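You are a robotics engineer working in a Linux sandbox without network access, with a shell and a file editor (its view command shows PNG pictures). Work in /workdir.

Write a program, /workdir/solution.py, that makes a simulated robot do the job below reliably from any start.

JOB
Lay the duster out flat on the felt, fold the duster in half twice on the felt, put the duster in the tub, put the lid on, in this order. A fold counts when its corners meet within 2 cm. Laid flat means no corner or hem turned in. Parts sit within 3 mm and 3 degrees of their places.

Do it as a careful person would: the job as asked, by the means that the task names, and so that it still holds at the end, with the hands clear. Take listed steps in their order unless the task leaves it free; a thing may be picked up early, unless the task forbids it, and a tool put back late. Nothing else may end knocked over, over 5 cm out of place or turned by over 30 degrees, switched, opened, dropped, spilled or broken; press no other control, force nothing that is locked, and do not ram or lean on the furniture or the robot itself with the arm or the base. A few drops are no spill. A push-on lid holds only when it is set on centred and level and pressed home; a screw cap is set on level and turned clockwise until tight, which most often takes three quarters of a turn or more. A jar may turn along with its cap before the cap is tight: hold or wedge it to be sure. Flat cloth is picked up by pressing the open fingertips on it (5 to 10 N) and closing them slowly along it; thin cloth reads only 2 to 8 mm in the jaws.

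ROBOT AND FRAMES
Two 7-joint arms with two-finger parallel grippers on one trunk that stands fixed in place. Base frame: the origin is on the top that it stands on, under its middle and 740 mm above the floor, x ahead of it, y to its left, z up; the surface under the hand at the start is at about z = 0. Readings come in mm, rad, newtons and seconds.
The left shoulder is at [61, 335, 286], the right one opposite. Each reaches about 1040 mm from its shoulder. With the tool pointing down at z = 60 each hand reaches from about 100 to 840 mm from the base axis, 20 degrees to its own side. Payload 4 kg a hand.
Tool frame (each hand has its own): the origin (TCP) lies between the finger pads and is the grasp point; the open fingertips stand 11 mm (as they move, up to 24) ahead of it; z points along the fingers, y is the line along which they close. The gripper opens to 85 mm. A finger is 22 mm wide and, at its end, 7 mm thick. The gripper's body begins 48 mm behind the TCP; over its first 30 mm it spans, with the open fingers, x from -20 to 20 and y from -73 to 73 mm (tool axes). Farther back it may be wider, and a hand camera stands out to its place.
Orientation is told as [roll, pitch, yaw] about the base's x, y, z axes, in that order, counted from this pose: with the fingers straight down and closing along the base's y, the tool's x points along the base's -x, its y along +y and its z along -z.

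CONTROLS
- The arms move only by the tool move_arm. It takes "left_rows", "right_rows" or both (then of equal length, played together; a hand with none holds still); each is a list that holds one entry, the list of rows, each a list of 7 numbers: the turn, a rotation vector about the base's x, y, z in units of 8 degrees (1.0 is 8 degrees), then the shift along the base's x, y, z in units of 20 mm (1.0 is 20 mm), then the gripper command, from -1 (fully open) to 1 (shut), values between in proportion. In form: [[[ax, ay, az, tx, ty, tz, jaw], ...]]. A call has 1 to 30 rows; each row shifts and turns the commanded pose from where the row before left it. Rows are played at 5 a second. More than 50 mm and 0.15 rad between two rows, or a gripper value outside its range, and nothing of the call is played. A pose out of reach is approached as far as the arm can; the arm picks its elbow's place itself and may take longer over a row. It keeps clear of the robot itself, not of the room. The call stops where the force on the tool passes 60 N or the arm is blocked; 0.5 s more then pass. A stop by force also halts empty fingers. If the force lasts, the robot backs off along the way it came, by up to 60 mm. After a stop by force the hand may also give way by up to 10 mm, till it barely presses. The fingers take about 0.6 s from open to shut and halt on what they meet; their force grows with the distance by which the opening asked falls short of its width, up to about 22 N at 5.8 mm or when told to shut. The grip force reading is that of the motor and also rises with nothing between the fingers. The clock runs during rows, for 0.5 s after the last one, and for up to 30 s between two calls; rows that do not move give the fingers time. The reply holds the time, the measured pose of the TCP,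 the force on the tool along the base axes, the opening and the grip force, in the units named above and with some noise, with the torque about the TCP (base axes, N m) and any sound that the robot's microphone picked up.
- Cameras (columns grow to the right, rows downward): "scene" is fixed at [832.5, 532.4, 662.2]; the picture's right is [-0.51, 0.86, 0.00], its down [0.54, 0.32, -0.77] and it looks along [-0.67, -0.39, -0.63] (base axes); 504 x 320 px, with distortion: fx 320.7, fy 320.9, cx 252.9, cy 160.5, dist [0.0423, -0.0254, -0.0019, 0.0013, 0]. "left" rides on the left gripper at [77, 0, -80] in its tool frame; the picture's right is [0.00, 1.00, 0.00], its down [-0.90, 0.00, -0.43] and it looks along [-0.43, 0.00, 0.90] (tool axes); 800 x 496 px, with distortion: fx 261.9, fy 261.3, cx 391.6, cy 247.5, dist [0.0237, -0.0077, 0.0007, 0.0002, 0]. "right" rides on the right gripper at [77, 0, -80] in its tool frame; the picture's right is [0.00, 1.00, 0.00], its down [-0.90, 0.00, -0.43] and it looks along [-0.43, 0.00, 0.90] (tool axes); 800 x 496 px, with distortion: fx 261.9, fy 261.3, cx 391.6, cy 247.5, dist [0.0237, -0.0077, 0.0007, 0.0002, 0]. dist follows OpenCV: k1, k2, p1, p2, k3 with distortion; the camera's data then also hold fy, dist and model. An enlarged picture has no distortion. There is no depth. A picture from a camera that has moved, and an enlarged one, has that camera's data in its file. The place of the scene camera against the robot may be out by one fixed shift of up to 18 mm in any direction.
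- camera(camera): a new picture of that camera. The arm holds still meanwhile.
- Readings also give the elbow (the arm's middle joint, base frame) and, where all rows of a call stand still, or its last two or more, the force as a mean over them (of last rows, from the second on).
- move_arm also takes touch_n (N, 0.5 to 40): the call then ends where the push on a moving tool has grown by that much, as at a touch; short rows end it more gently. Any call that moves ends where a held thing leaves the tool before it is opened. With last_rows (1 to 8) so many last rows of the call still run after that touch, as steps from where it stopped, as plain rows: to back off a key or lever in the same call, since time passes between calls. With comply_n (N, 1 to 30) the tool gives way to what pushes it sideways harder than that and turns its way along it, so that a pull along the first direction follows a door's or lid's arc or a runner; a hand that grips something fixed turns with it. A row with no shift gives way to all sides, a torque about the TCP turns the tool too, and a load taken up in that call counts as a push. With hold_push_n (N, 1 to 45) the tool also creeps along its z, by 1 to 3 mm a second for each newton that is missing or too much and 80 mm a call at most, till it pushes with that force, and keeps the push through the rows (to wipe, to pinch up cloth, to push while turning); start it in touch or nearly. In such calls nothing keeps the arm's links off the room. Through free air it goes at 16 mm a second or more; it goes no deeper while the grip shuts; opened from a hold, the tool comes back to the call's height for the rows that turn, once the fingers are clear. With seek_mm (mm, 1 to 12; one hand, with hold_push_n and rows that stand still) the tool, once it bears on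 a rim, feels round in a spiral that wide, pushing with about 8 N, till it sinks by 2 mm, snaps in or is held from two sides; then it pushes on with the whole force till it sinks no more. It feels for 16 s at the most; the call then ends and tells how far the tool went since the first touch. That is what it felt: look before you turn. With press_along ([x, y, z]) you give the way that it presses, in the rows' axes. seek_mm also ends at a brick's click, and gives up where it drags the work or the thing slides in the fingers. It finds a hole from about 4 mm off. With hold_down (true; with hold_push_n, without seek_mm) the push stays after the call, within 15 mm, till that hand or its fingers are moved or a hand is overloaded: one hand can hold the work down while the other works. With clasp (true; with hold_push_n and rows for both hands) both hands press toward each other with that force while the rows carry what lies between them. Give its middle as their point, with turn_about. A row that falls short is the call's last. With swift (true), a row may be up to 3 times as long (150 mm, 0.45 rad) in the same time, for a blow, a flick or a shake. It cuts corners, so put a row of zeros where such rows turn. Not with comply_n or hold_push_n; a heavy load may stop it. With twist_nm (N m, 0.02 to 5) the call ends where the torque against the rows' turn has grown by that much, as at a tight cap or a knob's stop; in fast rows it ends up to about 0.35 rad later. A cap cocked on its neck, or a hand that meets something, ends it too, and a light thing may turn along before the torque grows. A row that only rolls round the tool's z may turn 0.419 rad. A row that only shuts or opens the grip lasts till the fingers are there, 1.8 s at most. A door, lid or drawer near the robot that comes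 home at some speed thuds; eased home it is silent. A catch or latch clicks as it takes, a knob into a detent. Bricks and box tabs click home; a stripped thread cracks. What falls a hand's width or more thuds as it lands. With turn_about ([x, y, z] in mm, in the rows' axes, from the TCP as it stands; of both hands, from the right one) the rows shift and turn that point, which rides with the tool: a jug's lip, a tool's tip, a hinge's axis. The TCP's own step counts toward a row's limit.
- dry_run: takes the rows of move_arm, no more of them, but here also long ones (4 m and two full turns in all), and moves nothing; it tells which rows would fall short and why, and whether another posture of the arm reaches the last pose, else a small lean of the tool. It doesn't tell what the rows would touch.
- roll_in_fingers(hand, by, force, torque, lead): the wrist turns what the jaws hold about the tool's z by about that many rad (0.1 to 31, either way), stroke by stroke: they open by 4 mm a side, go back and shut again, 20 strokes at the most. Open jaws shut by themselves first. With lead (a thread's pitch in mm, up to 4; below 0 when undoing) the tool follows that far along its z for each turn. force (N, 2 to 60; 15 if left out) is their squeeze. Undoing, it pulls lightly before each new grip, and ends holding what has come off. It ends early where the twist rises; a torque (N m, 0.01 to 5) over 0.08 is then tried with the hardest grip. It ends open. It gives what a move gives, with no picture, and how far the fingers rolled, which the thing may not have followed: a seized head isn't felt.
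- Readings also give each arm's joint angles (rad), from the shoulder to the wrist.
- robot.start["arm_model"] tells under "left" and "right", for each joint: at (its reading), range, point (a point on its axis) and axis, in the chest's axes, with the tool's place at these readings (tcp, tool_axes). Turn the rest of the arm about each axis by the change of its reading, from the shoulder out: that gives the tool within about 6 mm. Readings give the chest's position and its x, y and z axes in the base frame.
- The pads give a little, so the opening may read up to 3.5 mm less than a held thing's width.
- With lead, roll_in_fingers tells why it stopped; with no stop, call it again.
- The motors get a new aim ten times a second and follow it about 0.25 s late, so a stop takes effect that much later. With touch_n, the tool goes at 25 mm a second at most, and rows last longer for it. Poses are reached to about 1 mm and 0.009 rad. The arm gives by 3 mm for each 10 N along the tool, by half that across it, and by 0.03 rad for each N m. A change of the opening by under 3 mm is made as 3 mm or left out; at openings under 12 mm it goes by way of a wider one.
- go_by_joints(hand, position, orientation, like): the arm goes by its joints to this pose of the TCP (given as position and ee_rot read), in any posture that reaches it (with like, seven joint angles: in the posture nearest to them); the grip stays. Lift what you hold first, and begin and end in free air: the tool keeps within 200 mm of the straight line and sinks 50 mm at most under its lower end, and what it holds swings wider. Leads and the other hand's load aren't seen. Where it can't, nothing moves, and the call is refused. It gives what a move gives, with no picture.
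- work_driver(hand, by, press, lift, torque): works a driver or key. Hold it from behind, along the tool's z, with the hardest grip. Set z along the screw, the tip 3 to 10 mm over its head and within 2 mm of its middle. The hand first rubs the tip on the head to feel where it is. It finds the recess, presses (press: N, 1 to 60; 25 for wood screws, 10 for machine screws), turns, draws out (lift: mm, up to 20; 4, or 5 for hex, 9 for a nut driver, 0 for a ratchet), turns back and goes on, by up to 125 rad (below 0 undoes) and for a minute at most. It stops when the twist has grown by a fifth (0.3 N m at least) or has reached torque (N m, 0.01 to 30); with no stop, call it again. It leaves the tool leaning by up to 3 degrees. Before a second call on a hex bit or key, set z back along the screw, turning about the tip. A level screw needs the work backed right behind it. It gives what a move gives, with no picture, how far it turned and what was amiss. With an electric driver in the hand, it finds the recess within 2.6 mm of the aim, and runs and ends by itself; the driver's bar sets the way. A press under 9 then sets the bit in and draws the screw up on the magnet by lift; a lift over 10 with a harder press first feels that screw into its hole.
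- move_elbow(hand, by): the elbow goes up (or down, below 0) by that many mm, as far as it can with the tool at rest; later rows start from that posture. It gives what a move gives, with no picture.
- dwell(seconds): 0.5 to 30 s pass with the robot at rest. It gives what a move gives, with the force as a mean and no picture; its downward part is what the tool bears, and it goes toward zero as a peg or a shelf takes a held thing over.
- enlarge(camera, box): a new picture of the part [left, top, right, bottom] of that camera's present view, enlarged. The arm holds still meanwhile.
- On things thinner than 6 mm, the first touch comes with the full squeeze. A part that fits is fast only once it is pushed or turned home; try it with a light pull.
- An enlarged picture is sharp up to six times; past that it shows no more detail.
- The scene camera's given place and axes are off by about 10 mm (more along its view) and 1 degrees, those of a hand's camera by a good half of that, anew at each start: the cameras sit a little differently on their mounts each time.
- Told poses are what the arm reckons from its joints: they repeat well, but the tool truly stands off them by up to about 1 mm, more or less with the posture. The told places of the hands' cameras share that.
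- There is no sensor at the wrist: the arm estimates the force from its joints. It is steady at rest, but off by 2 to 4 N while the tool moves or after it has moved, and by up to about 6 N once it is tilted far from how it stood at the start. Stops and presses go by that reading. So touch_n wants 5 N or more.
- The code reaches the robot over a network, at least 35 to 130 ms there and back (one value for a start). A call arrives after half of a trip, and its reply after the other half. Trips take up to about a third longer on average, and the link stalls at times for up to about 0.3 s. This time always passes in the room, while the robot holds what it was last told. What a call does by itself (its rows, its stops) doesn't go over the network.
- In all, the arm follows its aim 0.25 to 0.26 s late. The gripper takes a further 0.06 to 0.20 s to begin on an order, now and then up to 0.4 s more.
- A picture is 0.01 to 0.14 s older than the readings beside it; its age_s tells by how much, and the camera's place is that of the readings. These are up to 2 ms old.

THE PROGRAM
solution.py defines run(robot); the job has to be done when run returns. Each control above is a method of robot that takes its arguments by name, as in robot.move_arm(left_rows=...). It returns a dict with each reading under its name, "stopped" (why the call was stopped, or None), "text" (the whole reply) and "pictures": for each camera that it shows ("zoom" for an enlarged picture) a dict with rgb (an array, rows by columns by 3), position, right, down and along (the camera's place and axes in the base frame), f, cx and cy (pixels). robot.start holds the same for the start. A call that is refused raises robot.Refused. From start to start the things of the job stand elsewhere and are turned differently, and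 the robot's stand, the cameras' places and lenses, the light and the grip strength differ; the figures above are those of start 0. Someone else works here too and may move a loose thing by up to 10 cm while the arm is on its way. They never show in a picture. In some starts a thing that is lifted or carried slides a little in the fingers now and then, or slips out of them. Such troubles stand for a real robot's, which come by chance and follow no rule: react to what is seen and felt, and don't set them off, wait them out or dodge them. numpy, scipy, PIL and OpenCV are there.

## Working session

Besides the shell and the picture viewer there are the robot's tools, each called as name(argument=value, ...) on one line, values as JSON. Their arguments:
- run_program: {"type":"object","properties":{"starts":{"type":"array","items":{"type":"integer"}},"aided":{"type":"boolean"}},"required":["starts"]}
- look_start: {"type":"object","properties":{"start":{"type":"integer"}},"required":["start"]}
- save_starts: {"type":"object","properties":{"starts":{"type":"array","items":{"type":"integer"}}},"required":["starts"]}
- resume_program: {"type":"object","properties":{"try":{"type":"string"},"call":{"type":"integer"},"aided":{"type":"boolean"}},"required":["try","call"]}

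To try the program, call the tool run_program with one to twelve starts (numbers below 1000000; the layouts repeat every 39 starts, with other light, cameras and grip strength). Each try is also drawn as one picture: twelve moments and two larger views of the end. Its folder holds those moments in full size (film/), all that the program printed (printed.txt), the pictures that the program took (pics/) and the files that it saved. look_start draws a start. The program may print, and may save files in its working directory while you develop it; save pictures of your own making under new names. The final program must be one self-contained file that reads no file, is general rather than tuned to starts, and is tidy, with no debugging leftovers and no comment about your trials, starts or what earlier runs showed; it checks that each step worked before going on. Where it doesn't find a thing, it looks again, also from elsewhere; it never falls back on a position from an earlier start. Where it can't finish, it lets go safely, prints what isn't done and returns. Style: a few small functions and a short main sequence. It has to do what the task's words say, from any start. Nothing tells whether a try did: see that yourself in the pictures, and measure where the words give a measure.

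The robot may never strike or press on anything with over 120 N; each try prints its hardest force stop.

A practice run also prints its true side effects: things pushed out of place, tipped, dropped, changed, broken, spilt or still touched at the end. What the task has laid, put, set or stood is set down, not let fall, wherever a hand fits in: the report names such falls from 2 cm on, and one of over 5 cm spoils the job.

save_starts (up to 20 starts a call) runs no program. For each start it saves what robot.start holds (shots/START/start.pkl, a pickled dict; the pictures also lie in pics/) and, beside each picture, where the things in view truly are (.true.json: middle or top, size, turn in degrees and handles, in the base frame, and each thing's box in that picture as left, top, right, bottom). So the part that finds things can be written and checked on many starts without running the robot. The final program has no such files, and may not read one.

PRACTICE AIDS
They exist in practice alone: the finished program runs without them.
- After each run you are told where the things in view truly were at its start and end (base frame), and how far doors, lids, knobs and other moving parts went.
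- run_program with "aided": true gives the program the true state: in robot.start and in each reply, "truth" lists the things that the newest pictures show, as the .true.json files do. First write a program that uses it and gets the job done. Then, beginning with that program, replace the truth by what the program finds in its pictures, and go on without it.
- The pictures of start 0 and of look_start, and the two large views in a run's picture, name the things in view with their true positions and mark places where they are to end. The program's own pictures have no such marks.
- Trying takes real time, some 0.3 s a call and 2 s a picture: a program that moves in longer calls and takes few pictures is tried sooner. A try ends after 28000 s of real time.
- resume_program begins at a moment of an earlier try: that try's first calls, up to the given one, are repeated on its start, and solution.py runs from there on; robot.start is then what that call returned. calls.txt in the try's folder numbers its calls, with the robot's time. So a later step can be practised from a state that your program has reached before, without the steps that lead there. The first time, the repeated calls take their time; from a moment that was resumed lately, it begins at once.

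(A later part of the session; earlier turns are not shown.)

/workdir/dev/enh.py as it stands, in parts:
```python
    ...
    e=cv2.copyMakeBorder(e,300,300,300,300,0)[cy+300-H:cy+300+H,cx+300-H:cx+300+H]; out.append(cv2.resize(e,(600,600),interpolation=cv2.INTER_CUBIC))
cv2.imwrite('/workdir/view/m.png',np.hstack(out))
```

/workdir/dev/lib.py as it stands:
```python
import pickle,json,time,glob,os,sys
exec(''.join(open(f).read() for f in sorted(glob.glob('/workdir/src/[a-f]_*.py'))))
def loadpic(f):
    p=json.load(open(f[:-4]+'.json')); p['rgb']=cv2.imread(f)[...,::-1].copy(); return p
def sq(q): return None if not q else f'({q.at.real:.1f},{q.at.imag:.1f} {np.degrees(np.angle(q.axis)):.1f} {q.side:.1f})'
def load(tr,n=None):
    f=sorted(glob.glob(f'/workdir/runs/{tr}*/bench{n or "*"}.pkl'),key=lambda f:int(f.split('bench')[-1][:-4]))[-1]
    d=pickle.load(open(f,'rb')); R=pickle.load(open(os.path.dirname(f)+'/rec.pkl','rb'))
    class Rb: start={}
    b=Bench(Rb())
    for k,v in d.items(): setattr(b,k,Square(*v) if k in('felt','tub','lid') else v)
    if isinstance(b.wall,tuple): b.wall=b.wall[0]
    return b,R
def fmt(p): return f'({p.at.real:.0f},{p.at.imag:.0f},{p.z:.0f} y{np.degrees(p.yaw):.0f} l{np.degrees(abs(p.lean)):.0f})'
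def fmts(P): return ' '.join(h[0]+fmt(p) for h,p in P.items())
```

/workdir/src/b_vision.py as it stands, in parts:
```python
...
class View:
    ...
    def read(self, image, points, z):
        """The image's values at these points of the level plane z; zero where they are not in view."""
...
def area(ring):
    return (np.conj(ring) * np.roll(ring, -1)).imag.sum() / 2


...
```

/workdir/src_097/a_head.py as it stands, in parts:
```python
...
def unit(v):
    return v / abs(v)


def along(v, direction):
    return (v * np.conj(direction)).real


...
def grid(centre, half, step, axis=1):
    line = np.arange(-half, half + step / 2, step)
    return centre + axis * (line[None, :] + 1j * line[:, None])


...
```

run_program(starts=[41,51,53,55,60,61,39,44,49,56,46,59], aided=true)

```text
start 41: the program ran to its end; ended at 901 s after 505 calls; force stops 0; side effects: none; picture: runs/098_start41/film.png
truly, at the start (base frame, mm): duster middle [199.0, 77.0, 17.0], its own corners [[311.0, 62.0, 5.0], [261.0, -10.0, 6.0], [125.0, 131.0, 1.0], [252.0, 153.0, 4.0]], 29% lying open; felt top [474.0, 276.0, 0.0], turned 45.0 degrees; duster tub top [768.0, 477.0, 4.0], turned 46.0 degrees; tub middle [768.0, 477.0, 25.0], turned 46.0 degrees; tub lid middle [545.0, 630.0, 17.0], turned -54.0 degrees
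truly, at the end (base frame, mm): duster middle [562.0, 367.0, 9.0], its own corners [[535.0, 371.0, 1.0], [710.0, 287.0, 1.0], [630.0, 321.0, 25.0], [470.0, 515.0, 4.0]], 43% lying open; felt top [474.0, 276.0, 0.0], turned 45.0 degrees; duster tub top [768.0, 477.0, 4.0], turned 46.0 degrees; tub middle [768.0, 477.0, 25.0], turned 46.0 degrees; tub lid middle [545.0, 630.0, 17.0], turned -54.0 degrees
[1028]   crease n 306 [('l', 2.7, (0.0)), ('r', 10.0, (0.0))] [(-146, 132), (-145, -121), (137, 132), (146, -120)] turn -0.55
[1065]   folded? 297 1 n314 len 149 wid 305 way 105 [9, 292, 10, 291, 287, 296] [(-146, -68), (-141, -75), (146, -64), (150, -60)]
[1129]   crease n 327 [('r', 2.4, (0.3)), ('l', 3.6, (0.13))] [(-86, -117), (-84, -116), (-77, 115), (-75, 118)] turn 0.05
[1172]   folded? 148 1 n335 len 155 wid 151 way 15 [15, 12, 14, 18, 10, 16] [(-77, -62), (-75, -52), (-73, -63), (-65, -63)]
[1191] HITCH 344 the pinch missed some layers
[1203]   folded? 148 1 n354 len 151 wid 154 way 15 [16, 11, 14, 13, 10, 14] [(-80, -62), (-79, -52), (-74, -57), (-69, -64)]
[1226] HITCH 363 the pinch missed some layers
[1242]   folded? 148 0 n373 len 151 wid 164 way 15 [16, 10, 18, 13, 10, 19] [(-80, -54), (-79, -64), (-73, -50), (-69, -65)]
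[1783] EXC SystemError('time limit') [('run', 1509), ('fold_and_stow', 1383), ('flatten', 1077), ('has_time', 483), ('g', 1531)]
[1783] end t 900.6 calls 506 [(0.26), (0.54), (0.87), (0.9), (0.94), (0.94), (0.94), (0.94), (0.92), (0.71), (0.97), (0.98), (0.98), (0.5), (0.25), (0.25), (0.25), (0.29), (0.37), (0.35), (0.52), (0.56)]

start 51: the program ran to its end; ended at 905 s after 431 calls; force stops 0; side effects: none; picture: runs/098_start51/film.png
truly, at the start (base frame, mm): duster middle [196.0, 121.0, 17.0], its own corners [[274.0, 128.0, 1.0], [261.0, 52.0, 13.0], [118.0, 163.0, 1.0], [214.0, 217.0, 1.0]], 25% lying open; felt top [474.0, 276.0, 0.0], turned 45.0 degrees; duster tub top [760.0, 438.0, 4.0], turned 44.0 degrees; tub middle [760.0, 438.0, 25.0], turned 44.0 degrees; tub lid middle [449.0, 588.0, 17.0], turned 120.0 degrees
truly, at the end (base frame, mm): duster middle [490.0, 194.0, 5.0], its own corners [[442.0, 106.0, 7.0], [408.0, 131.0, 7.0], [447.0, 113.0, 5.0], [481.0, 111.0, 6.0]], 28% lying open; felt top [474.0, 276.0, 0.0], turned 45.0 degrees; duster tub top [760.0, 438.0, 4.0], turned 44.0 degrees; tub middle [760.0, 438.0, 25.0], turned 44.0 degrees; tub lid middle [449.0, 588.0, 17.0], turned 120.0 degrees
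[169] HITCH 36 the pinch took nothing
[647] HITCH 118 the pinch did not hold
[976]   crease n 207 [('l', 2.3, (0.0)), ('r', 2.1, (0.0))] [(-153, -117), (-145, 111), (141, -128), (143, 125)] turn -0.24
[1009]   folded? 297 1 n215 len 147 wid 308 way 105 [18, 291, 21, 295, 301, 286] [(-157, -59), (-147, -44), (138, -77), (144, -57)]
[1113]   crease n 228 [('r', 2.7, (0.3)), ('l', 3.1, (0.13))] [(-93, 114), (-80, -117), (-66, 117), (-62, -119)] turn -0.05
[1165]   folded? 148 1 n236 len 147 wid 160 way 15 [30, 13, 10, 12, 19, 22] [(-76, -57), (-69, -67), (-60, -67), (-47, -67)]
[1191] HITCH 246 the pinch missed some layers
[1210]   folded? 148 0 n256 len 151 wid 164 way 15 [32, 12, 9, 17, 22, 16] [(-78, -64), (-61, -67), (-58, -72), (-47, -72)]
[1248] HITCH 263 there is no way to lay the duster from this hold
[1697]   crease n 371 [('l', 2.1, (0.0)), ('r', 2.1, (0.0))] [(-155, -113), (-141, 125), (138, -127), (150, 126)] turn -0.25
[1737]   folded? 297 1 n379 len 149 wid 305 way 105 [289, 16, 291, 18, 303, 276] [(-154, -60), (-140, -67), (136, -76), (149, -66)]
[1832]   crease n 392 [('r', 2.7, (0.3)), ('l', 2.7, (0.13))] [(-77, -90), (-74, -122), (-71, 135), (-70, 132)] turn -0.04
[1869]   folded? 148 0 n400 len 178 wid 173 way 15 [41, 41, 35, 40, 11, 74] [(-77, -24), (-73, -63), (-66, -57), (-41, -89)]
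[1914] HITCH 411 there is no way to lay the duster from this hold
[1935] EXC SystemError('time limit') [('run', 1509), ('fold_and_stow', 1383), ('flatten', 1090), ('spread', 958), ('pinch', 1556), ('pinch', 802), ('touch_down', 795), ('follow', 410), ('play', 403), ('g', 1531)]
[1935] end t 905.3 calls 432 [(0.23), (0.23), (0.27), (0.41), (0.48), (0.49), (0.81), (0.94), (0.95), (0.47), (0.24), (0.25), (0.25), (0.25), (0.62), (0.93), (0.95), (0.49), (0.27), (0.28)]

start 53: the program ran to its end; ended at 901 s after 480 calls; force stops 0; side effects: duster is still touched; picture: runs/098_start53/film.png
truly, at the start (base frame, mm): duster middle [205.0, 68.0, 17.0], its own corners [[305.0, 94.0, 1.0], [298.0, 15.0, 13.0], [117.0, 94.0, 1.0], [231.0, 167.0, 4.0]], 28% lying open; felt top [474.0, 276.0, 0.0], turned 45.0 degrees; duster tub top [724.0, 378.0, 4.0], turned -41.0 degrees; tub middle [724.0, 378.0, 25.0], turned -41.0 degrees; tub lid middle [499.0, 596.0, 17.0], turned -126.0 degrees
truly, at the end (base frame, mm): duster middle [588.0, 106.0, 231.0], its own corners [[492.0, 2.0, 324.0], [635.0, 193.0, 292.0], [715.0, 194.0, 115.0], [494.0, 27.0, 113.0]], 19% lying open; felt top [474.0, 276.0, 0.0], turned 45.0 degrees; duster tub top [724.0, 378.0, 4.0], turned -41.0 degrees; tub middle [724.0, 378.0, 25.0], turned -41.0 degrees; tub lid middle [499.0, 596.0, 17.0], turned -126.0 degrees
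[266] HITCH 71 the duster has been moved
[288] HITCH 82 the duster has been moved
[734] HITCH 221 the duster slipped out of the fingers
[886]   crease n 276 [('l', 3.0, (0.12)), ('r', 11.5, (0.12))] [(-151, 137), (-150, -120), (141, 123), (146, -118)] turn 0.98
[930]   folded? 297 1 n284 len 142 wid 304 way 15 [8, 294, 28, 280, 290, 283] [(-142, -71), (-138, -77), (139, -39), (152, -63)]
[993]   crease n 297 [('r', 1.9, (0.3)), ('l', 1.9, (0.13))] [(39, 130), (73, -133), (73, -119), (81, 117)] turn 0.04
[1039]   folded? 148 0 n305 len 187 wid 159 way 105 [69, 6, 87, 71, 75, 84] [(-18, -43), (19, -104), (65, -53), (69, -48)]
[1104] HITCH 317 the pinch took nothing
[1142] HITCH 331 there is no way to lay the duster from this hold
[1217] HITCH 349 there is no way to lay the duster from this hold
[1800] EXC SystemError('time limit') [('run', 1509), ('fold_and_stow', 1383), ('flatten', 1090), ('spread', 964), ('follow', 410), ('play', 403), ('g', 1531)]
[1800] end t 901.0 calls 481 [(0.25), (0.55), (0.9), (0.9), (0.9), (0.88), (0.97), (0.97), (0.98), (0.98), (0.97), (0.97), (0.97), (0.99), (0.47), (0.26), (0.26), (0.26), (0.26), (0.36), (0.49), (0.5), (0.66), (0.86)]

start 55: the program ran to its end; ended at 900 s after 525 calls; force stops 0; side effects: none; picture: runs/098_start55/film.png
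truly, at the start (base frame, mm): duster middle [154.0, 93.0, 16.0], its own corners [[226.0, 74.0, 1.0], [194.0, 3.0, 13.0], [92.0, 158.0, 1.0], [128.0, 171.0, 3.0]], 26% lying open; felt top [474.0, 276.0, 0.0], turned 45.0 degrees; duster tub top [733.0, 470.0, 4.0], turned 41.0 degrees; tub middle [733.0, 470.0, 25.0], turned 41.0 degrees; tub lid middle [461.0, 622.0, 17.0], turned -101.0 degrees
truly, at the end (base frame, mm): duster middle [412.0, 482.0, 14.0], its own corners [[504.0, 523.0, 1.0], [339.0, 349.0, 1.0], [538.0, 504.0, 11.0], [431.0, 496.0, 5.0]], 38% lying open; felt top [474.0, 276.0, 0.0], turned 45.0 degrees; duster tub top [733.0, 470.0, 4.0], turned 41.0 degrees; tub middle [733.0, 470.0, 25.0], turned 41.0 degrees; tub lid middle [461.0, 622.0, 17.0], turned -101.0 degrees
[953]   crease n 259 [('l', 2.0, (0.0)), ('r', 2.0, (0.0))] [(-150, 114), (-144, -118), (139, 128), (146, -116)] turn -0.53
[992]   folded? 297 1 n267 len 143 wid 309 way 105 [287, 15, 294, 13, 299, 282] [(-154, -65), (-142, -67), (139, -65), (145, -62)]
[1067]   crease n 280 [('r', 2.5, (0.3)), ('l', 1.7, (0.13))] [(-76, -103), (-72, -106), (-72, 115), (-70, 132)] turn -0.01
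[1107]   folded? 148 1 n288 len 149 wid 154 way 15 [53, 58, 21, 10, 16, 46] [(-60, -67), (-56, -62), (-49, -78), (-28, -25)]
[1131] HITCH 298 the pinch missed some layers
[1151]   folded? 148 0 n308 len 161 wid 161 way 15 [48, 58, 19, 6, 22, 46] [(-64, -63), (-60, -65), (-53, -82), (-32, -29)]
[1190] HITCH 316 there is no way to lay the duster from this hold
[1773] EXC SystemError('time limit') [('run', 1509), ('fold_and_stow', 1383), ('flatten', 1090), ('spread', 958), ('pinch', 1556), ('pinch', 802), ('touch_down', 796), ('feel', 425), ('play', 403), ('g', 1531)]
[1773] end t 900.1 calls 526 [(0.24), (0.61), (0.75), (0.88), (0.9), (0.92), (0.93), (0.72), (0.98), (0.99), (0.99), (0.48), (0.23), (0.24), (0.26), (0.29), (0.93), (0.93), (0.96), (0.96), (0.96), (0.96), (0.37)]

start 60: the program ran to its end; ended at 903 s after 472 calls; force stops 0; side effects: none; picture: runs/098_start60/film.png
truly, at the start (base frame, mm): duster middle [192.0, -4.0, 17.0], its own corners [[281.0, -25.0, 1.0], [234.0, -95.0, 14.0], [105.0, 62.0, 1.0], [249.0, 45.0, 6.0]], 26% lying open; felt top [474.0, 276.0, 0.0], turned 45.0 degrees; duster tub top [738.0, 358.0, 4.0], turned 139.0 degrees; tub middle [738.0, 358.0, 25.0], turned 139.0 degrees; tub lid middle [461.0, 581.0, 17.0], turned -172.0 degrees
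truly, at the end (base frame, mm): duster middle [480.0, 238.0, 3.0], its own corners [[453.0, 412.0, 1.0], [614.0, 254.0, 1.0], [499.0, 35.0, 1.0], [281.0, 211.0, 1.0]], 90% lying open; felt top [474.0, 276.0, 0.0], turned 45.0 degrees; duster tub top [741.0, 361.0, 4.0], turned 139.0 degrees; tub middle [741.0, 361.0, 25.0], turned 139.0 degrees; tub lid middle [461.0, 583.0, 17.0], turned -172.0 degrees
[1206]   crease n 335 [('l', 4.3, (0.0)), ('r', 2.0, (0.12))] [(-148, -116), (-143, 124), (141, -121), (142, 133)] turn 1.08
[1239]   folded? 297 1 n343 len 150 wid 308 way 15 [282, 18, 286, 20, 294, 273] [(-150, -59), (-137, -72), (136, -70), (144, -53)]
[1309]   crease n 356 [('r', 2.4, (0.3)), ('l', 1.5, (0.13))] [(59, 139), (78, 114), (80, -113), (90, -112)] turn 0.01
[1349]   folded? 148 0 n364 len 169 wid 166 way 105 [38, 5, 18, 52, 37, 17] [(44, -87), (65, -57), (67, -40), (68, -57)]
[1823] EXC SystemError('time limit') [('run', 1509), ('fold_and_stow', 1383), ('flatten', 1079), ('outline', 1562), ('outline', 655), ('look_down', 1558), ('look_down', 630), ('view_from', 600), ('picture', 587), ('g', 1531)]
[1823] end t 903.1 calls 473 [(0.23), (0.51), (0.8), (0.52), (0.72), (0.88), (0.88), (0.58), (0.76), (0.76), (0.95), (0.95), (0.96), (0.5), (0.26), (0.23), (0.25), (0.48), (0.8)]

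start 61: the program ran to its end; ended at 901 s after 465 calls; force stops 0; side effects: none; picture: runs/098_start61/film.png
truly, at the start (base frame, mm): duster middle [190.0, 95.0, 16.0], its own corners [[292.0, 111.0, 1.0], [260.0, 24.0, 6.0], [116.0, 127.0, 1.0], [179.0, 187.0, 1.0]], 27% lying open; felt top [474.0, 276.0, 0.0], turned 45.0 degrees; duster tub top [773.0, 429.0, 4.0], turned 51.0 degrees; tub middle [773.0, 429.0, 25.0], turned 51.0 degrees; tub lid middle [538.0, 570.0, 17.0], turned -167.0 degrees
truly, at the end (base frame, mm): duster middle [506.0, 285.0, 8.0], its own corners [[485.0, 147.0, 1.0], [512.0, 147.0, 5.0], [398.0, 389.0, 1.0], [465.0, 359.0, 4.0]], 41% lying open; felt top [474.0, 276.0, 0.0], turned 45.0 degrees; duster tub top [773.0, 429.0, 4.0], turned 51.0 degrees; tub middle [773.0, 429.0, 25.0], turned 51.0 degrees; tub lid middle [538.0, 570.0, 17.0], turned -167.0 degrees
[555]   crease n 137 [('l', 2.0, (0.0)), ('r', 2.0, (0.0))] [(-161, 115), (-144, -120), (131, 130), (149, -128)] turn -0.79
[602]   folded? 297 0 n145 len 150 wid 314 way 105 [18, 293, 20, 291, 306, 279] [(-160, -50), (-148, -63), (131, -61), (145, -74)]
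[1506]   crease n 388 [('r', 2.0, (0.0)), ('l', 2.4, (0.0))] [(-161, 109), (-146, -116), (129, 122), (148, -130)] turn -0.62
[1540]   folded? 297 1 n396 len 150 wid 310 way 105 [10, 293, 14, 294, 303, 285] [(-157, -60), (-147, -60), (137, -64), (145, -76)]
[1627]   crease n 409 [('r', 2.8, (0.3)), ('l', 2.0, (0.13))] [(-81, -122), (-78, 117), (-75, 133), (-62, -132)] turn -0.04
[1673]   folded? 148 1 n417 len 157 wid 158 way 15 [24, 11, 29, 9, 21, 28] [(-71, -62), (-62, -55), (-56, -78), (-47, -78)]
[1695] HITCH 426 the pinch missed some layers
[1710]   folded? 148 0 n436 len 159 wid 163 way 15 [25, 12, 29, 9, 22, 28] [(-75, -61), (-65, -54), (-60, -78), (-51, -78)]
[1758] HITCH 445 there is no way to lay the duster from this hold
[1857] EXC SystemError('time limit') [('run', 1509), ('fold_and_stow', 1383), ('flatten', 1077), ('has_time', 483), ('g', 1531)]
[1857] end t 900.5 calls 466 [(0.25), (0.56), (0.92), (0.94), (0.95), (0.49), (0.47), (0.46), (0.46), (0.46), (0.47), (0.48), (0.94), (0.95), (0.96), (0.49), (0.25), (0.26), (0.26)]

start 39: the program ran to its end; ended at 901 s after 526 calls; force stops 0; side effects: duster is still touched; picture: runs/098_start39/film.png
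truly, at the start (base frame, mm): duster middle [-9.0, -154.0, 16.0], its own corners [[81.0, -175.0, 1.0], [29.0, -241.0, 6.0], [-81.0, -88.0, 1.0], [52.0, -79.0, 4.0]], 28% lying open; felt top [262.0, 64.0, 0.0], turned 45.0 degrees; duster tub top [531.0, 183.0, 4.0], turned 128.0 degrees; tub middle [531.0, 183.0, 25.0], turned 128.0 degrees; tub lid middle [313.0, 358.0, 17.0], turned 27.0 degrees
truly, at the end (base frame, mm): duster middle [-5.0, 89.0, 302.0], its own corners [[-69.0, 72.0, 363.0], [-24.0, 92.0, 229.0], [-21.0, 130.0, 140.0], [-55.0, 56.0, 215.0]], 11% lying open; felt top [262.0, 64.0, 0.0], turned 45.0 degrees; duster tub top [531.0, 183.0, 4.0], turned 128.0 degrees; tub middle [531.0, 183.0, 25.0], turned 128.0 degrees; tub lid middle [313.0, 358.0, 17.0], turned 27.0 degrees
[147] HITCH 38 there is no way to lay the duster from this hold
[863] HITCH 202 the left hand did not get there: None
[1456]   crease n 449 [('l', 2.3, (0.24)), ('r', 5.3, (0.0))] [(-150, -124), (-144, 133), (140, -125), (146, 124)] turn -0.55
[1492]   folded? 297 1 n457 len 149 wid 303 way 15 [288, 6, 288, 10, 289, 288] [(-144, -72), (-144, -62), (144, -75), (144, -69)]
[1501] HITCH 461 the duster has been moved
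[1509]   folded? 297 1 n469 len 149 wid 303 way 15 [288, 6, 288, 10, 289, 288] [(-144, -73), (-144, -62), (144, -75), (144, -69)]
[1518] HITCH 472 the duster has been moved
[1526]   folded? 297 1 n480 len 149 wid 303 way 15 [288, 6, 288, 10, 289, 288] [(-144, -73), (-144, -62), (144, -76), (144, -69)]
[1605]   crease n 491 [('r', 2.3, (0.3)), ('l', 2.7, (0.13))] [(79, -111), (79, 115), (83, 96), (86, -111)] turn -0.53
[1668]   folded? 148 1 n499 len 152 wid 154 way 75 [21, 14, 2, 8, 9, 16] [(61, -56), (72, -65), (74, -66), (80, -64)]
[1691]   stow pinch left 11.8 [19, 14, 2, 9, 9, 16] l(298,91,5 y-200 l0)
[1737]   neat? 0 n519 160x153 fill 0.90 out 2 [11, 4, 11, 23, 15, 13]
[1788] EXC SystemError('time limit') [('run', 1509), ('fold_and_stow', 1372), ('fetch_out', 1358), ('follow', 410), ('play', 403), ('g', 1531)]
[1788] end t 901.1 calls 527 [(0.26), (0.24), (0.37), (0.46), (0.73), (0.8), (0.92), (0.92), (0.94), (0.93), (0.94), (0.92), (0.94), (0.97), (0.97), (0.97), (0.98), (0.98), (0.98), (0.5), (0.5), (0.5), (0.25)]

start 44: the program ran to its end; ended at 902 s after 471 calls; force stops 0; side effects: none; picture: runs/098_start44/film.png
truly, at the start (base frame, mm): duster middle [-101.0, -161.0, 16.0], its own corners [[-20.0, -154.0, 1.0], [-18.0, -230.0, 16.0], [-194.0, -141.0, 1.0], [-150.0, -82.0, 1.0]], 27% lying open; felt top [262.0, 64.0, 0.0], turned 45.0 degrees; duster tub top [517.0, 169.0, 4.0], turned 37.0 degrees; tub middle [517.0, 169.0, 25.0], turned 37.0 degrees; tub lid middle [263.0, 504.0, 17.0], turned 76.0 degrees
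truly, at the end (base frame, mm): duster middle [301.0, -27.0, 2.0], its own corners [[384.0, 78.0, 26.0], [159.0, -60.0, 2.0], [139.0, -27.0, 8.0], [389.0, 106.0, 1.0]], 53% lying open; felt top [262.0, 64.0, 0.0], turned 45.0 degrees; duster tub top [522.0, 172.0, 4.0], turned 38.0 degrees; tub middle [522.0, 172.0, 25.0], turned 38.0 degrees; tub lid middle [263.0, 504.0, 17.0], turned 76.0 degrees
[151] HITCH 40 there is no way to lay the duster from this hold
[702]   crease n 179 [('l', 10.8, (0.24)), ('r', 5.9, (0.0))] [(-159, 130), (-145, -122), (136, 132), (151, -119)] turn -0.30
[736]   folded? 297 0 n187 len 150 wid 312 way 15 [14, 293, 11, 295, 306, 282] [(-157, -62), (-146, -61), (136, -73), (149, -68)]
[1241]   crease n 343 [('l', 2.0, (0.24)), ('r', 2.0, (0.0))] [(-151, 134), (-141, -124), (139, 128), (147, -112)] turn 1.01
[1275]   folded? 297 0 n351 len 150 wid 318 way 15 [285, 24, 289, 35, 308, 265] [(-160, -59), (-136, -65), (129, -77), (148, -50)]
[1344] HITCH 366 the duster slipped out of the fingers
[1774] EXC SystemError('time limit') [('run', 1509), ('fold_and_stow', 1383), ('flatten', 1079), ('outline', 1562), ('outline', 655), ('look_down', 1558), ('look_down', 630), ('view_from', 600), ('picture', 587), ('g', 1531)]
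[1774] end t 902.3 calls 472 [(0.25), (0.25), (0.38), (0.84), (0.92), (0.94), (0.95), (0.48), (0.5), (0.42), (0.93), (0.97), (0.98), (0.51), (0.53), (0.42), (0.51), (0.51)]

start 49: the program ran to its end; ended at 900 s after 482 calls; force stops 0; side effects: none; picture: runs/098_start49/film.png
truly, at the start (base frame, mm): duster middle [8.0, -170.0, 15.0], its own corners [[107.0, -190.0, 1.0], [66.0, -264.0, 12.0], [-35.0, -103.0, 1.0], [46.0, -79.0, 1.0]], 27% lying open; felt top [262.0, 64.0, 0.0], turned 45.0 degrees; duster tub top [519.0, 230.0, 4.0], turned 44.0 degrees; tub middle [519.0, 230.0, 25.0], turned 44.0 degrees; tub lid middle [274.0, 375.0, 17.0], turned 66.0 degrees
truly, at the end (base frame, mm): duster middle [301.0, 18.0, 2.0], its own corners [[102.0, 39.0, 12.0], [279.0, -180.0, 9.0], [502.0, 3.0, 1.0], [319.0, 216.0, 4.0]], 96% lying open; felt top [262.0, 64.0, 0.0], turned 45.0 degrees; duster tub top [523.0, 233.0, 4.0], turned 43.0 degrees; tub middle [523.0, 233.0, 25.0], turned 43.0 degrees; tub lid middle [274.0, 381.0, 17.0], turned 67.0 degrees
[632] HITCH 123 the pinch did not hold
[883]   crease n 204 [('r', 1.9, (0.0)), ('l', 1.9, (0.24))] [(-163, -112), (-148, 130), (129, -126), (140, 126)] turn 0.51
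[915]   folded? 297 0 n212 len 149 wid 312 way -15 [20, 293, 15, 290, 276, 307] [(-158, -56), (-141, -68), (135, -73), (149, -68)]
[1559] HITCH 384 the duster slipped out of the fingers
[1765] EXC SystemError('time limit') [('run', 1509), ('fold_and_stow', 1383), ('flatten', 1081), ('tidy', 1056), ('smooth', 1615), ('smooth', 980), ('touch_down', 795), ('follow', 410), ('play', 403), ('g', 1531)]
[1765] end t 900.4 calls 483 [(0.24), (0.45), (0.55), (0.58), (0.56), (0.57), (0.94), (0.94), (0.95), (0.48), (0.49), (0.45), (0.43), (0.54), (0.86), (0.88), (0.63), (0.94), (0.97), (0.95), (0.96)]

start 56: the program ran to its end; ended at 901 s after 500 calls; force stops 0; side effects: none; picture: runs/098_start56/film.png
truly, at the start (base frame, mm): duster middle [-36.0, -181.0, 16.0], its own corners [[57.0, -204.0, 1.0], [5.0, -274.0, 11.0], [-106.0, -128.0, 1.0], [-29.0, -97.0, 1.0]], 26% lying open; felt top [262.0, 64.0, 0.0], turned 45.0 degrees; duster tub top [513.0, 195.0, 4.0], turned 53.0 degrees; tub middle [513.0, 195.0, 25.0], turned 53.0 degrees; tub lid middle [269.0, 378.0, 17.0], turned 35.0 degrees
truly, at the end (base frame, mm): duster middle [257.0, -14.0, 2.0], its own corners [[245.0, 184.0, 13.0], [67.0, -24.0, 1.0], [271.0, -222.0, 1.0], [442.0, 0.0, 5.0]], 95% lying open; felt top [262.0, 64.0, 0.0], turned 45.0 degrees; duster tub top [513.0, 195.0, 4.0], turned 53.0 degrees; tub middle [513.0, 195.0, 25.0], turned 53.0 degrees; tub lid middle [269.0, 378.0, 17.0], turned 35.0 degrees
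[761]   crease n 211 [('l', 2.4, (0.24)), ('r', 2.4, (0.0))] [(-147, 128), (-119, -118), (144, 125), (149, -113)] turn -0.27
[806]   folded? 297 1 n219 len 150 wid 298 way 15 [289, 5, 294, 8, 287, 296] [(-142, -69), (-135, -72), (151, -64), (153, -59)]
[878]   crease n 232 [('r', 3.1, (0.3)), ('l', 1.9, (0.13))] [(68, -128), (72, 132), (74, -103), (74, 118)] turn -0.49
[930]   folded? 148 0 n240 len 165 wid 164 way 75 [39, 46, 6, 26, 25, 51] [(37, -34), (62, -72), (67, -75), (72, -49)]
[1644] HITCH 479 the left hand did not get there: None
[1665] EXC SystemError('time limit') [('run', 1509), ('fold_and_stow', 1383), ('flatten', 1081), ('tidy', 1053), ('sweep_corners', 1046), ('sweep_out', 1624), ('sweep_out', 1003), ('touch_down', 796), ('feel', 425), ('play', 403), ('g', 1531)]
[1665] end t 901.2 calls 501 [(0.24), (0.49), (0.49), (0.9), (0.92), (0.94), (0.95), (0.95), (0.95), (0.49), (0.26), (0.31), (0.3), (0.52), (0.91), (0.93), (0.94), (0.95), (0.96)]

start 46: the program ran to its end; ended at 901 s after 480 calls; force stops 0; side effects: none; picture: runs/098_start46/film.png
truly, at the start (base frame, mm): duster middle [235.0, 132.0, 16.0], its own corners [[339.0, 106.0, 1.0], [279.0, 41.0, 8.0], [152.0, 203.0, 1.0], [282.0, 224.0, 1.0]], 27% lying open; felt top [544.0, 347.0, 0.0], turned 45.0 degrees; duster tub top [744.0, 489.0, 4.0], turned 54.0 degrees; tub middle [744.0, 489.0, 25.0], turned 54.0 degrees; tub lid middle [565.0, 681.0, 17.0], turned -139.0 degrees
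truly, at the end (base frame, mm): duster middle [489.0, 357.0, 2.0], its own corners [[494.0, 168.0, 23.0], [675.0, 361.0, 29.0], [483.0, 565.0, 1.0], [326.0, 352.0, 1.0]], 92% lying open; felt top [544.0, 347.0, 0.0], turned 45.0 degrees; duster tub top [744.0, 489.0, 4.0], turned 54.0 degrees; tub middle [744.0, 489.0, 25.0], turned 54.0 degrees; tub lid middle [565.0, 681.0, 17.0], turned -139.0 degrees
[977]   crease n 257 [('l', 10.9, (0.12)), ('r', 10.5, (0.36))] [(-150, 133), (-143, -115), (142, 135), (146, -119)] turn 0.98
[1012]   folded? 297 1 n265 len 149 wid 301 way 15 [11, 289, 19, 285, 287, 287] [(-144, -72), (-143, -55), (142, -59), (144, -70)]
[1090]   crease n 279 [('r', 3.5, (0.42)), ('l', 3.1, (0.13))] [(69, -111), (75, 118), (84, 121), (86, -113)] turn 0.01
[1128]   folded? 148 1 n287 len 151 wid 160 way 105 [13, 8, 23, 26, 10, 27] [(56, -59), (70, -58), (71, -71), (73, -65)]
[1145]   stow pinch left 9.0 [13, 8, 23, 26, 10, 26] l(474,363,5 y-171 l0)
[1186]   neat? 0 n307 173x158 fill 0.75 out 21 [80, 48, 44, 50, 69, 50]
[1793] EXC SystemError('time limit') [('run', 1509), ('fold_and_stow', 1383), ('flatten', 1081), ('tidy', 1053), ('sweep_corners', 1046), ('sweep_out', 1624), ('sweep_out', 1003), ('touch_down', 795), ('follow', 410), ('play', 403), ('g', 1531)]
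[1793] end t 900.7 calls 481 [(0.23), (0.7), (0.83), (0.44), (0.41), (0.69), (0.87), (0.88), (0.94), (0.94), (0.96), (0.49), (0.25), (0.32), (0.45), (0.88), (0.88), (0.37), (0.26), (0.53), (0.94)]

start 59: the program ran to its end; ended at 902 s after 521 calls; force stops 0; side effects: duster is still touched; picture: runs/098_start59/film.png
truly, at the start (base frame, mm): duster middle [150.0, -48.0, 16.0], its own corners [[227.0, -60.0, 1.0], [183.0, -131.0, 3.0], [115.0, 4.0, 1.0], [189.0, 35.0, 2.0]], 25% lying open; felt top [403.0, 205.0, 0.0], turned 45.0 degrees; duster tub top [648.0, 342.0, 4.0], turned 53.0 degrees; tub middle [648.0, 342.0, 25.0], turned 53.0 degrees; tub lid middle [413.0, 512.0, 17.0], turned 80.0 degrees
truly, at the end (base frame, mm): duster middle [326.0, 229.0, 8.0], its own corners [[224.0, 189.0, 2.0], [258.0, 69.0, 23.0], [313.0, 251.0, 3.0], [400.0, 382.0, 1.0]], 57% lying open; felt top [403.0, 205.0, 0.0], turned 45.0 degrees; duster tub top [648.0, 342.0, 4.0], turned 53.0 degrees; tub middle [648.0, 342.0, 25.0], turned 53.0 degrees; tub lid middle [413.0, 512.0, 17.0], turned 80.0 degrees
[1051]   crease n 308 [('r', 3.2, (0.0)), ('l', 1.9, (0.24))] [(-163, 114), (-146, -114), (119, 113), (142, -107)] turn -0.49
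[1087]   folded? 297 1 n316 len 133 wid 306 way 15 [294, 10, 287, 11, 296, 286] [(-151, -61), (-143, -58), (143, -58), (145, -60)]
[1153]   crease n 330 [('r', 2.9, (0.42)), ('l', 1.6, (0.13))] [(58, 129), (65, -112), (65, 109), (66, -133)] turn 0.00
[1197]   folded? 148 1 n338 len 158 wid 162 way 105 [28, 29, 16, 24, 30, 36] [(38, -72), (53, -48), (66, -75), (67, -52)]
[1216] HITCH 347 the pinch missed some layers
[1232]   folded? 148 0 n357 len 160 wid 165 way 105 [29, 29, 17, 22, 32, 33] [(37, -72), (52, -48), (65, -77), (65, -57)]
[1845] EXC SystemError('time limit') [('run', 1509), ('fold_and_stow', 1383), ('flatten', 1090), ('spread', 967), ('wipe_off', 1637), ('wipe_off', 844), ('follow', 410), ('play', 403), ('g', 1531)]
[1845] end t 902.0 calls 522 [(0.23), (0.38), (0.77), (0.71), (0.94), (0.95), (0.94), (0.94), (0.69), (0.69), (0.97), (0.98), (0.98), (0.45), (0.25), (0.25), (0.27), (0.38), (0.52), (0.73), (0.9), (0.91)]
```

```bash
cd /workdir; cat > dev/fa.py <<'E'
# fold-1 errors by part: material shear before, top-minus-bottom offsets after
exec(open('/workdir/dev/lib.py').read())
for f in sorted(sum([glob.glob(f'/workdir/runs/{r}*/rec.pkl') for r in sys.argv[1].split(',')],[])):
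    R=pickle.load(open(f,'rb'))
    for i,r in enumerate(R):
        if not r.get('checks') or not r['truth'].get('own_corners') or area(R[i-1]['ring'])<0.9*297**2 or area(r['ring'])>0.6*297**2: continue
        way=r['checks'][0][0]; C=np.array(r['truth']['own_corners']); P=np.array(R[i-1]['truth']['own_corners'])@[1,1j,0]
        Z=(C@[1,1j,0]-r['ring'].mean())/way
        L=np.argsort(Z.imag); pairs=[sorted(L[:2],key=lambda k:C[k,2]),sorted(L[2:],key=lambda k:C[k,2])]
        (b0,t0),(b1,t1)=pairs
        if (b0-b1)%2==0:
            if abs(C[b0,2]-C[t0,2])<abs(C[b1,2]-C[t1,2]): b0,t0=t0,b0
            else: b1,t1=t1,b1
        u=unit(P[b1]+P[t1]-P[b0]-P[t0]); sh=along(P[t0]+P[t1]-P[b0]-P[b1],u)/2
        d0,d1=Z[t0]-Z[b0],Z[t1]-Z[b1]
        print(f.split('/')[3],f'#{i+1} shear {sh:4.0f} | across {d0.imag:4.0f} {d1.imag:4.0f} | top longer {-d0.real:4.0f} {-d1.real:4.0f} | z',C[[b0,t0,b1,t1],2].astype(int).tolist(),'sides',[round(abs(P[a]-P[b])) for a,b in ((b0,b1),(t0,t1),(b0,t0),(b1,t1))])
E
python dev/fa.py 097,098; python - <<'E'
import pickle
R=pickle.load(open('/workdir/runs/098_start41/rec.pkl','rb')); print(R[13]['truth'])
E
```

```text
097_start14 #8 shear    5 | across    5    8 | top longer   10    7 | z [1, 1, 1, 8] sides [286, 294, 292, 291]
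097_start17 #18 shear   -2 | across   -3   -1 | top longer   11   11 | z [1, 6, 1, 4] sides [290, 292, 289, 285]
097_start21 #21 shear   -0 | across    8   -3 | top longer   11    2 | z [1, 3, 6, 26] sides [291, 281, 292, 279]
097_start6 #16 shear    7 | across   22   20 | top longer   47    7 | z [1, 3, 1, 1] sides [291, 289, 289, 293]
097_start9 #11 shear    2 | across   15   11 | top longer   15   -3 | z [1, 5, 1, 8] sides [292, 286, 290, 291]
098_start39 #20 shear    1 | across    0    0 | top longer  -10   -6 | z [1, 2, 1, 1] sides [290, 287, 292, 287]
098_start41 #14 shear    6 | across    5    4 | top longer    7   -3 | z [9, 13, 1, 10] sides [280, 290, 291, 288]
098_start44 #8 shear   14 | across   11   13 | top longer   -1   -5 | z [2, 4, 1, 1] sides [291, 284, 288, 293]
098_start44 #14 shear    6 | across   23   20 | top longer    6  -27 | z [5, 3, 5, 16] sides [285, 285, 290, 289]
098_start46 #12 shear    2 | across    2   -2 | top longer  -17  -11 | z [4, 12, 3, 4] sides [290, 282, 286, 289]
098_start49 #10 shear  -12 | across  -17  -14 | top longer  -12    5 | z [1, 1, 1, 3] sides [289, 291, 285, 276]
098_start51 #10 shear   -0 | across  -10   -6 | top longer   15   20 | z [1, 1, 1, 3] sides [287, 291, 294, 286]
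098_start51 #18 shear   -2 | across  -14  -13 | top longer   -7   11 | z [1, 4, 1, 7] sides [286, 289, 292, 280]
098_start53 #15 shear   10 | across   -4   13 | top longer   -6   25 | z [1, 4, 1, 1] sides [290, 291, 292, 289]
098_start55 #12 shear   -2 | across   12    6 | top longer    2   -3 | z [1, 10, 2, 14] sides [284, 286, 288, 286]
098_start56 #10 shear   18 | across    7    2 | top longer    3   -5 | z [1, 2, 2, 2] sides [289, 258, 282, 284]
098_start59 #14 shear   12 | across    8    1 | top longer   -3    2 | z [4, 11, 1, 11] sides [284, 284, 286, 277]
098_start60 #14 shear    1 | across   13    8 | top longer   13  -17 | z [1, 3, 10, 17] sides [287, 282, 273, 291]
098_start61 #6 shear   13 | across   12   14 | top longer   13   14 | z [1, 2, 1, 1] sides [281, 292, 292, 290]
098_start61 #16 shear  -18 | across   -9   -8 | top longer   -1  -11 | z [3, 5, 1, 1] sides [288, 287, 288, 286]
{'name': 'duster', 'centre': [469.0, 283.0, 3.0], 'corners': [[624.0, 247.0, 13.0], [598.0, 386.0, 14.0], [313.0, 323.0, 8.0], [339.0, 187.0, 10.0]], 'top_z': 14.0, 'own_corners': [[624.0, 247.0, 13.0], [627.0, 255.0, 9.0], [344.0, 185.0, 1.0], [339.0, 187.0, 10.0]], 'lies_open': 0.51}
```

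```bash
cd /workdir; cat > dev/fv.py <<'E'
# views of folded states with true corners
exec(open('/workdir/dev/lib.py').read())
lo,hi=float(sys.argv[2]),float(sys.argv[3]); ims=[]; S=int(sys.argv[4]) if len(sys.argv)>4 else 170; K=float(os.environ.get('K',1.2))
for f in sorted(sum([glob.glob(f'/workdir/runs/{r}*/rec.pkl') for r in sys.argv[1].split(',')],[])):
    R=pickle.load(open(f,'rb'))
    for i,r in enumerate(R):
        a=area(r['ring'])/297**2
        if not r.get('checks') or not lo<a<hi or area(R[i-1]['ring'])<1.5*area(r['ring']): continue
        way=r['checks'][0][0]; c=r['ring'].mean()
        G=grid(c,S,1/K,way*1j)
        if hi>0.4: G=G[int(len(G)*0.2):int(len(G)*0.8)]
        q=(G-r['P0'])/r['ax']; im=cv2.remap(r['img'],np.float32(q.real),np.float32(-q.imag),cv2.INTER_CUBIC)
        g=im.astype(np.float32)[...,1]; m=im[...,0].astype(int)-im[...,2]>50
        g=np.clip((g-np.median(g[m]))*3+150,0,255); o=np.where(m[...,None],g[...,None],im*0.5).astype(np.uint8).copy()
        for x,y,z in r['truth'].get('own_corners',[]):
            p=(complex(x,y)-G[0,0])/(way*1j)*K; cv2.circle(o,(int(p.real),int(p.imag)),2,(0,0,255) if z>2.5 else (0,255,0),-1); cv2.putText(o,str(int(z)),(int(p.real)+3,int(p.imag)),0,0.35,(0,255,255),1)
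        cv2.putText(o,f.split('/')[3][9:]+f'#{i+1}',(3,12),0,0.45,(255,255,255),1); ims.append(o)
n=int(os.environ.get('C',4))
while len(ims)%n: ims.append(ims[0]*0)
cv2.imwrite('/workdir/view/m.png',np.vstack([np.hstack(ims[i:i+n]) for i in range(0,len(ims),n)]))
E
python dev/fv.py 098 0.42 0.56
```

```text
(no output)
```

View /workdir/view/m.png

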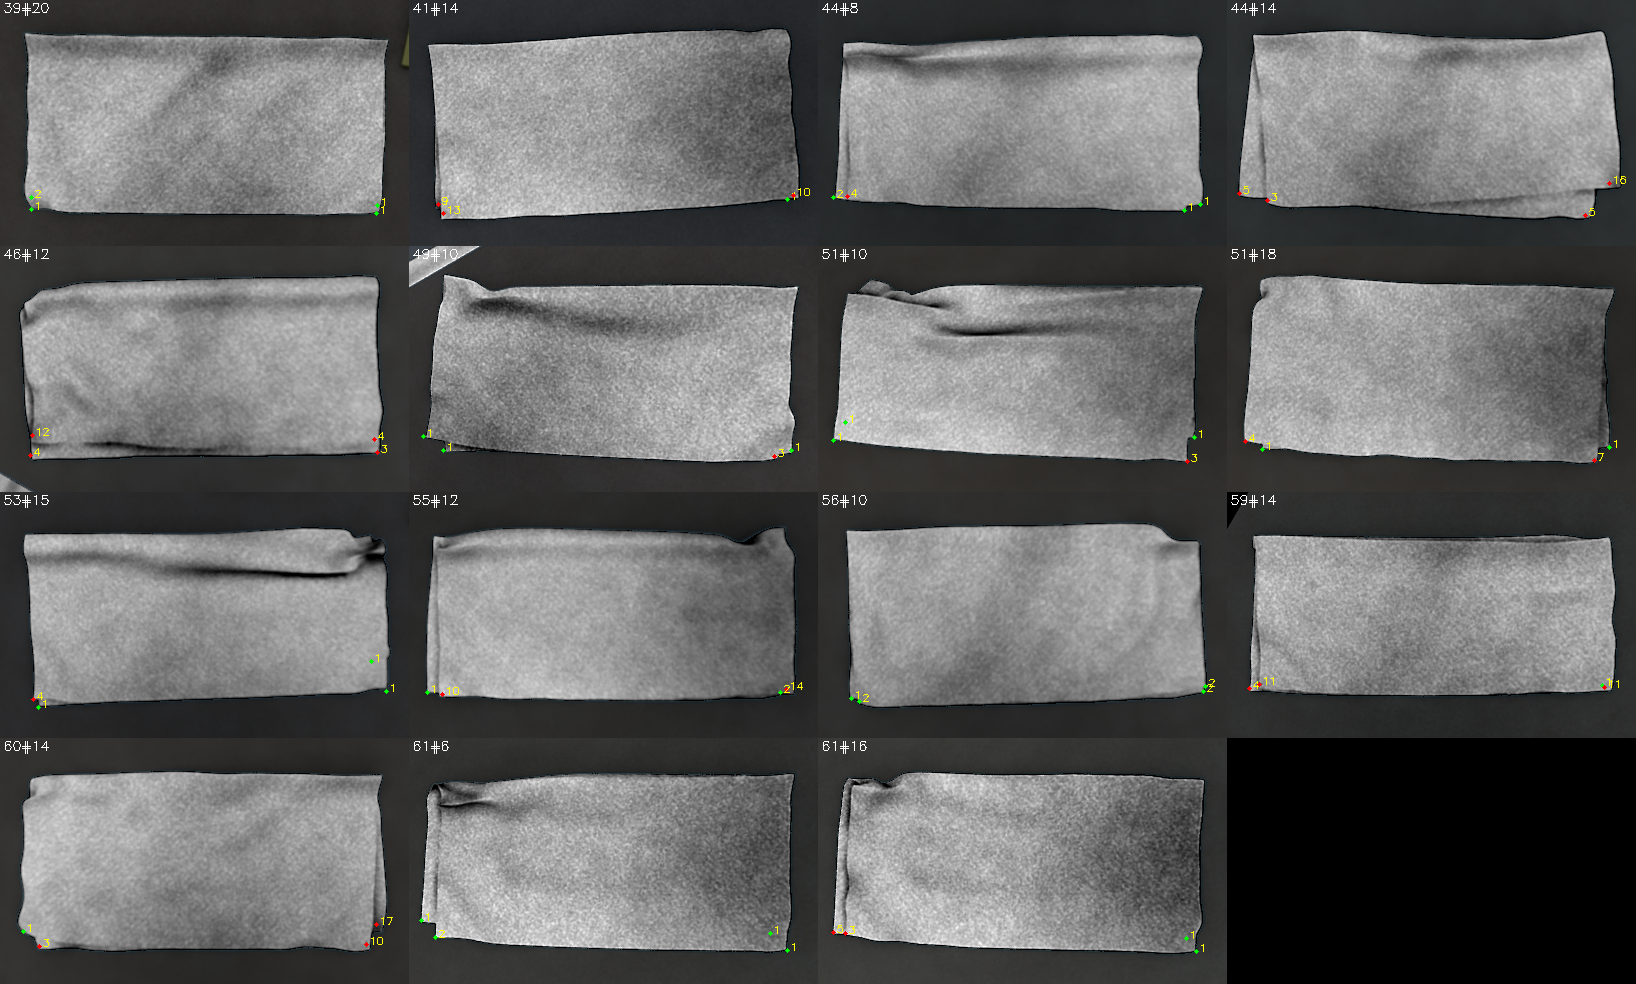

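```bash
cd /workdir; K=1.7 python dev/fv.py 098,097 0.2 0.3 115
```

```text
(no output)
```

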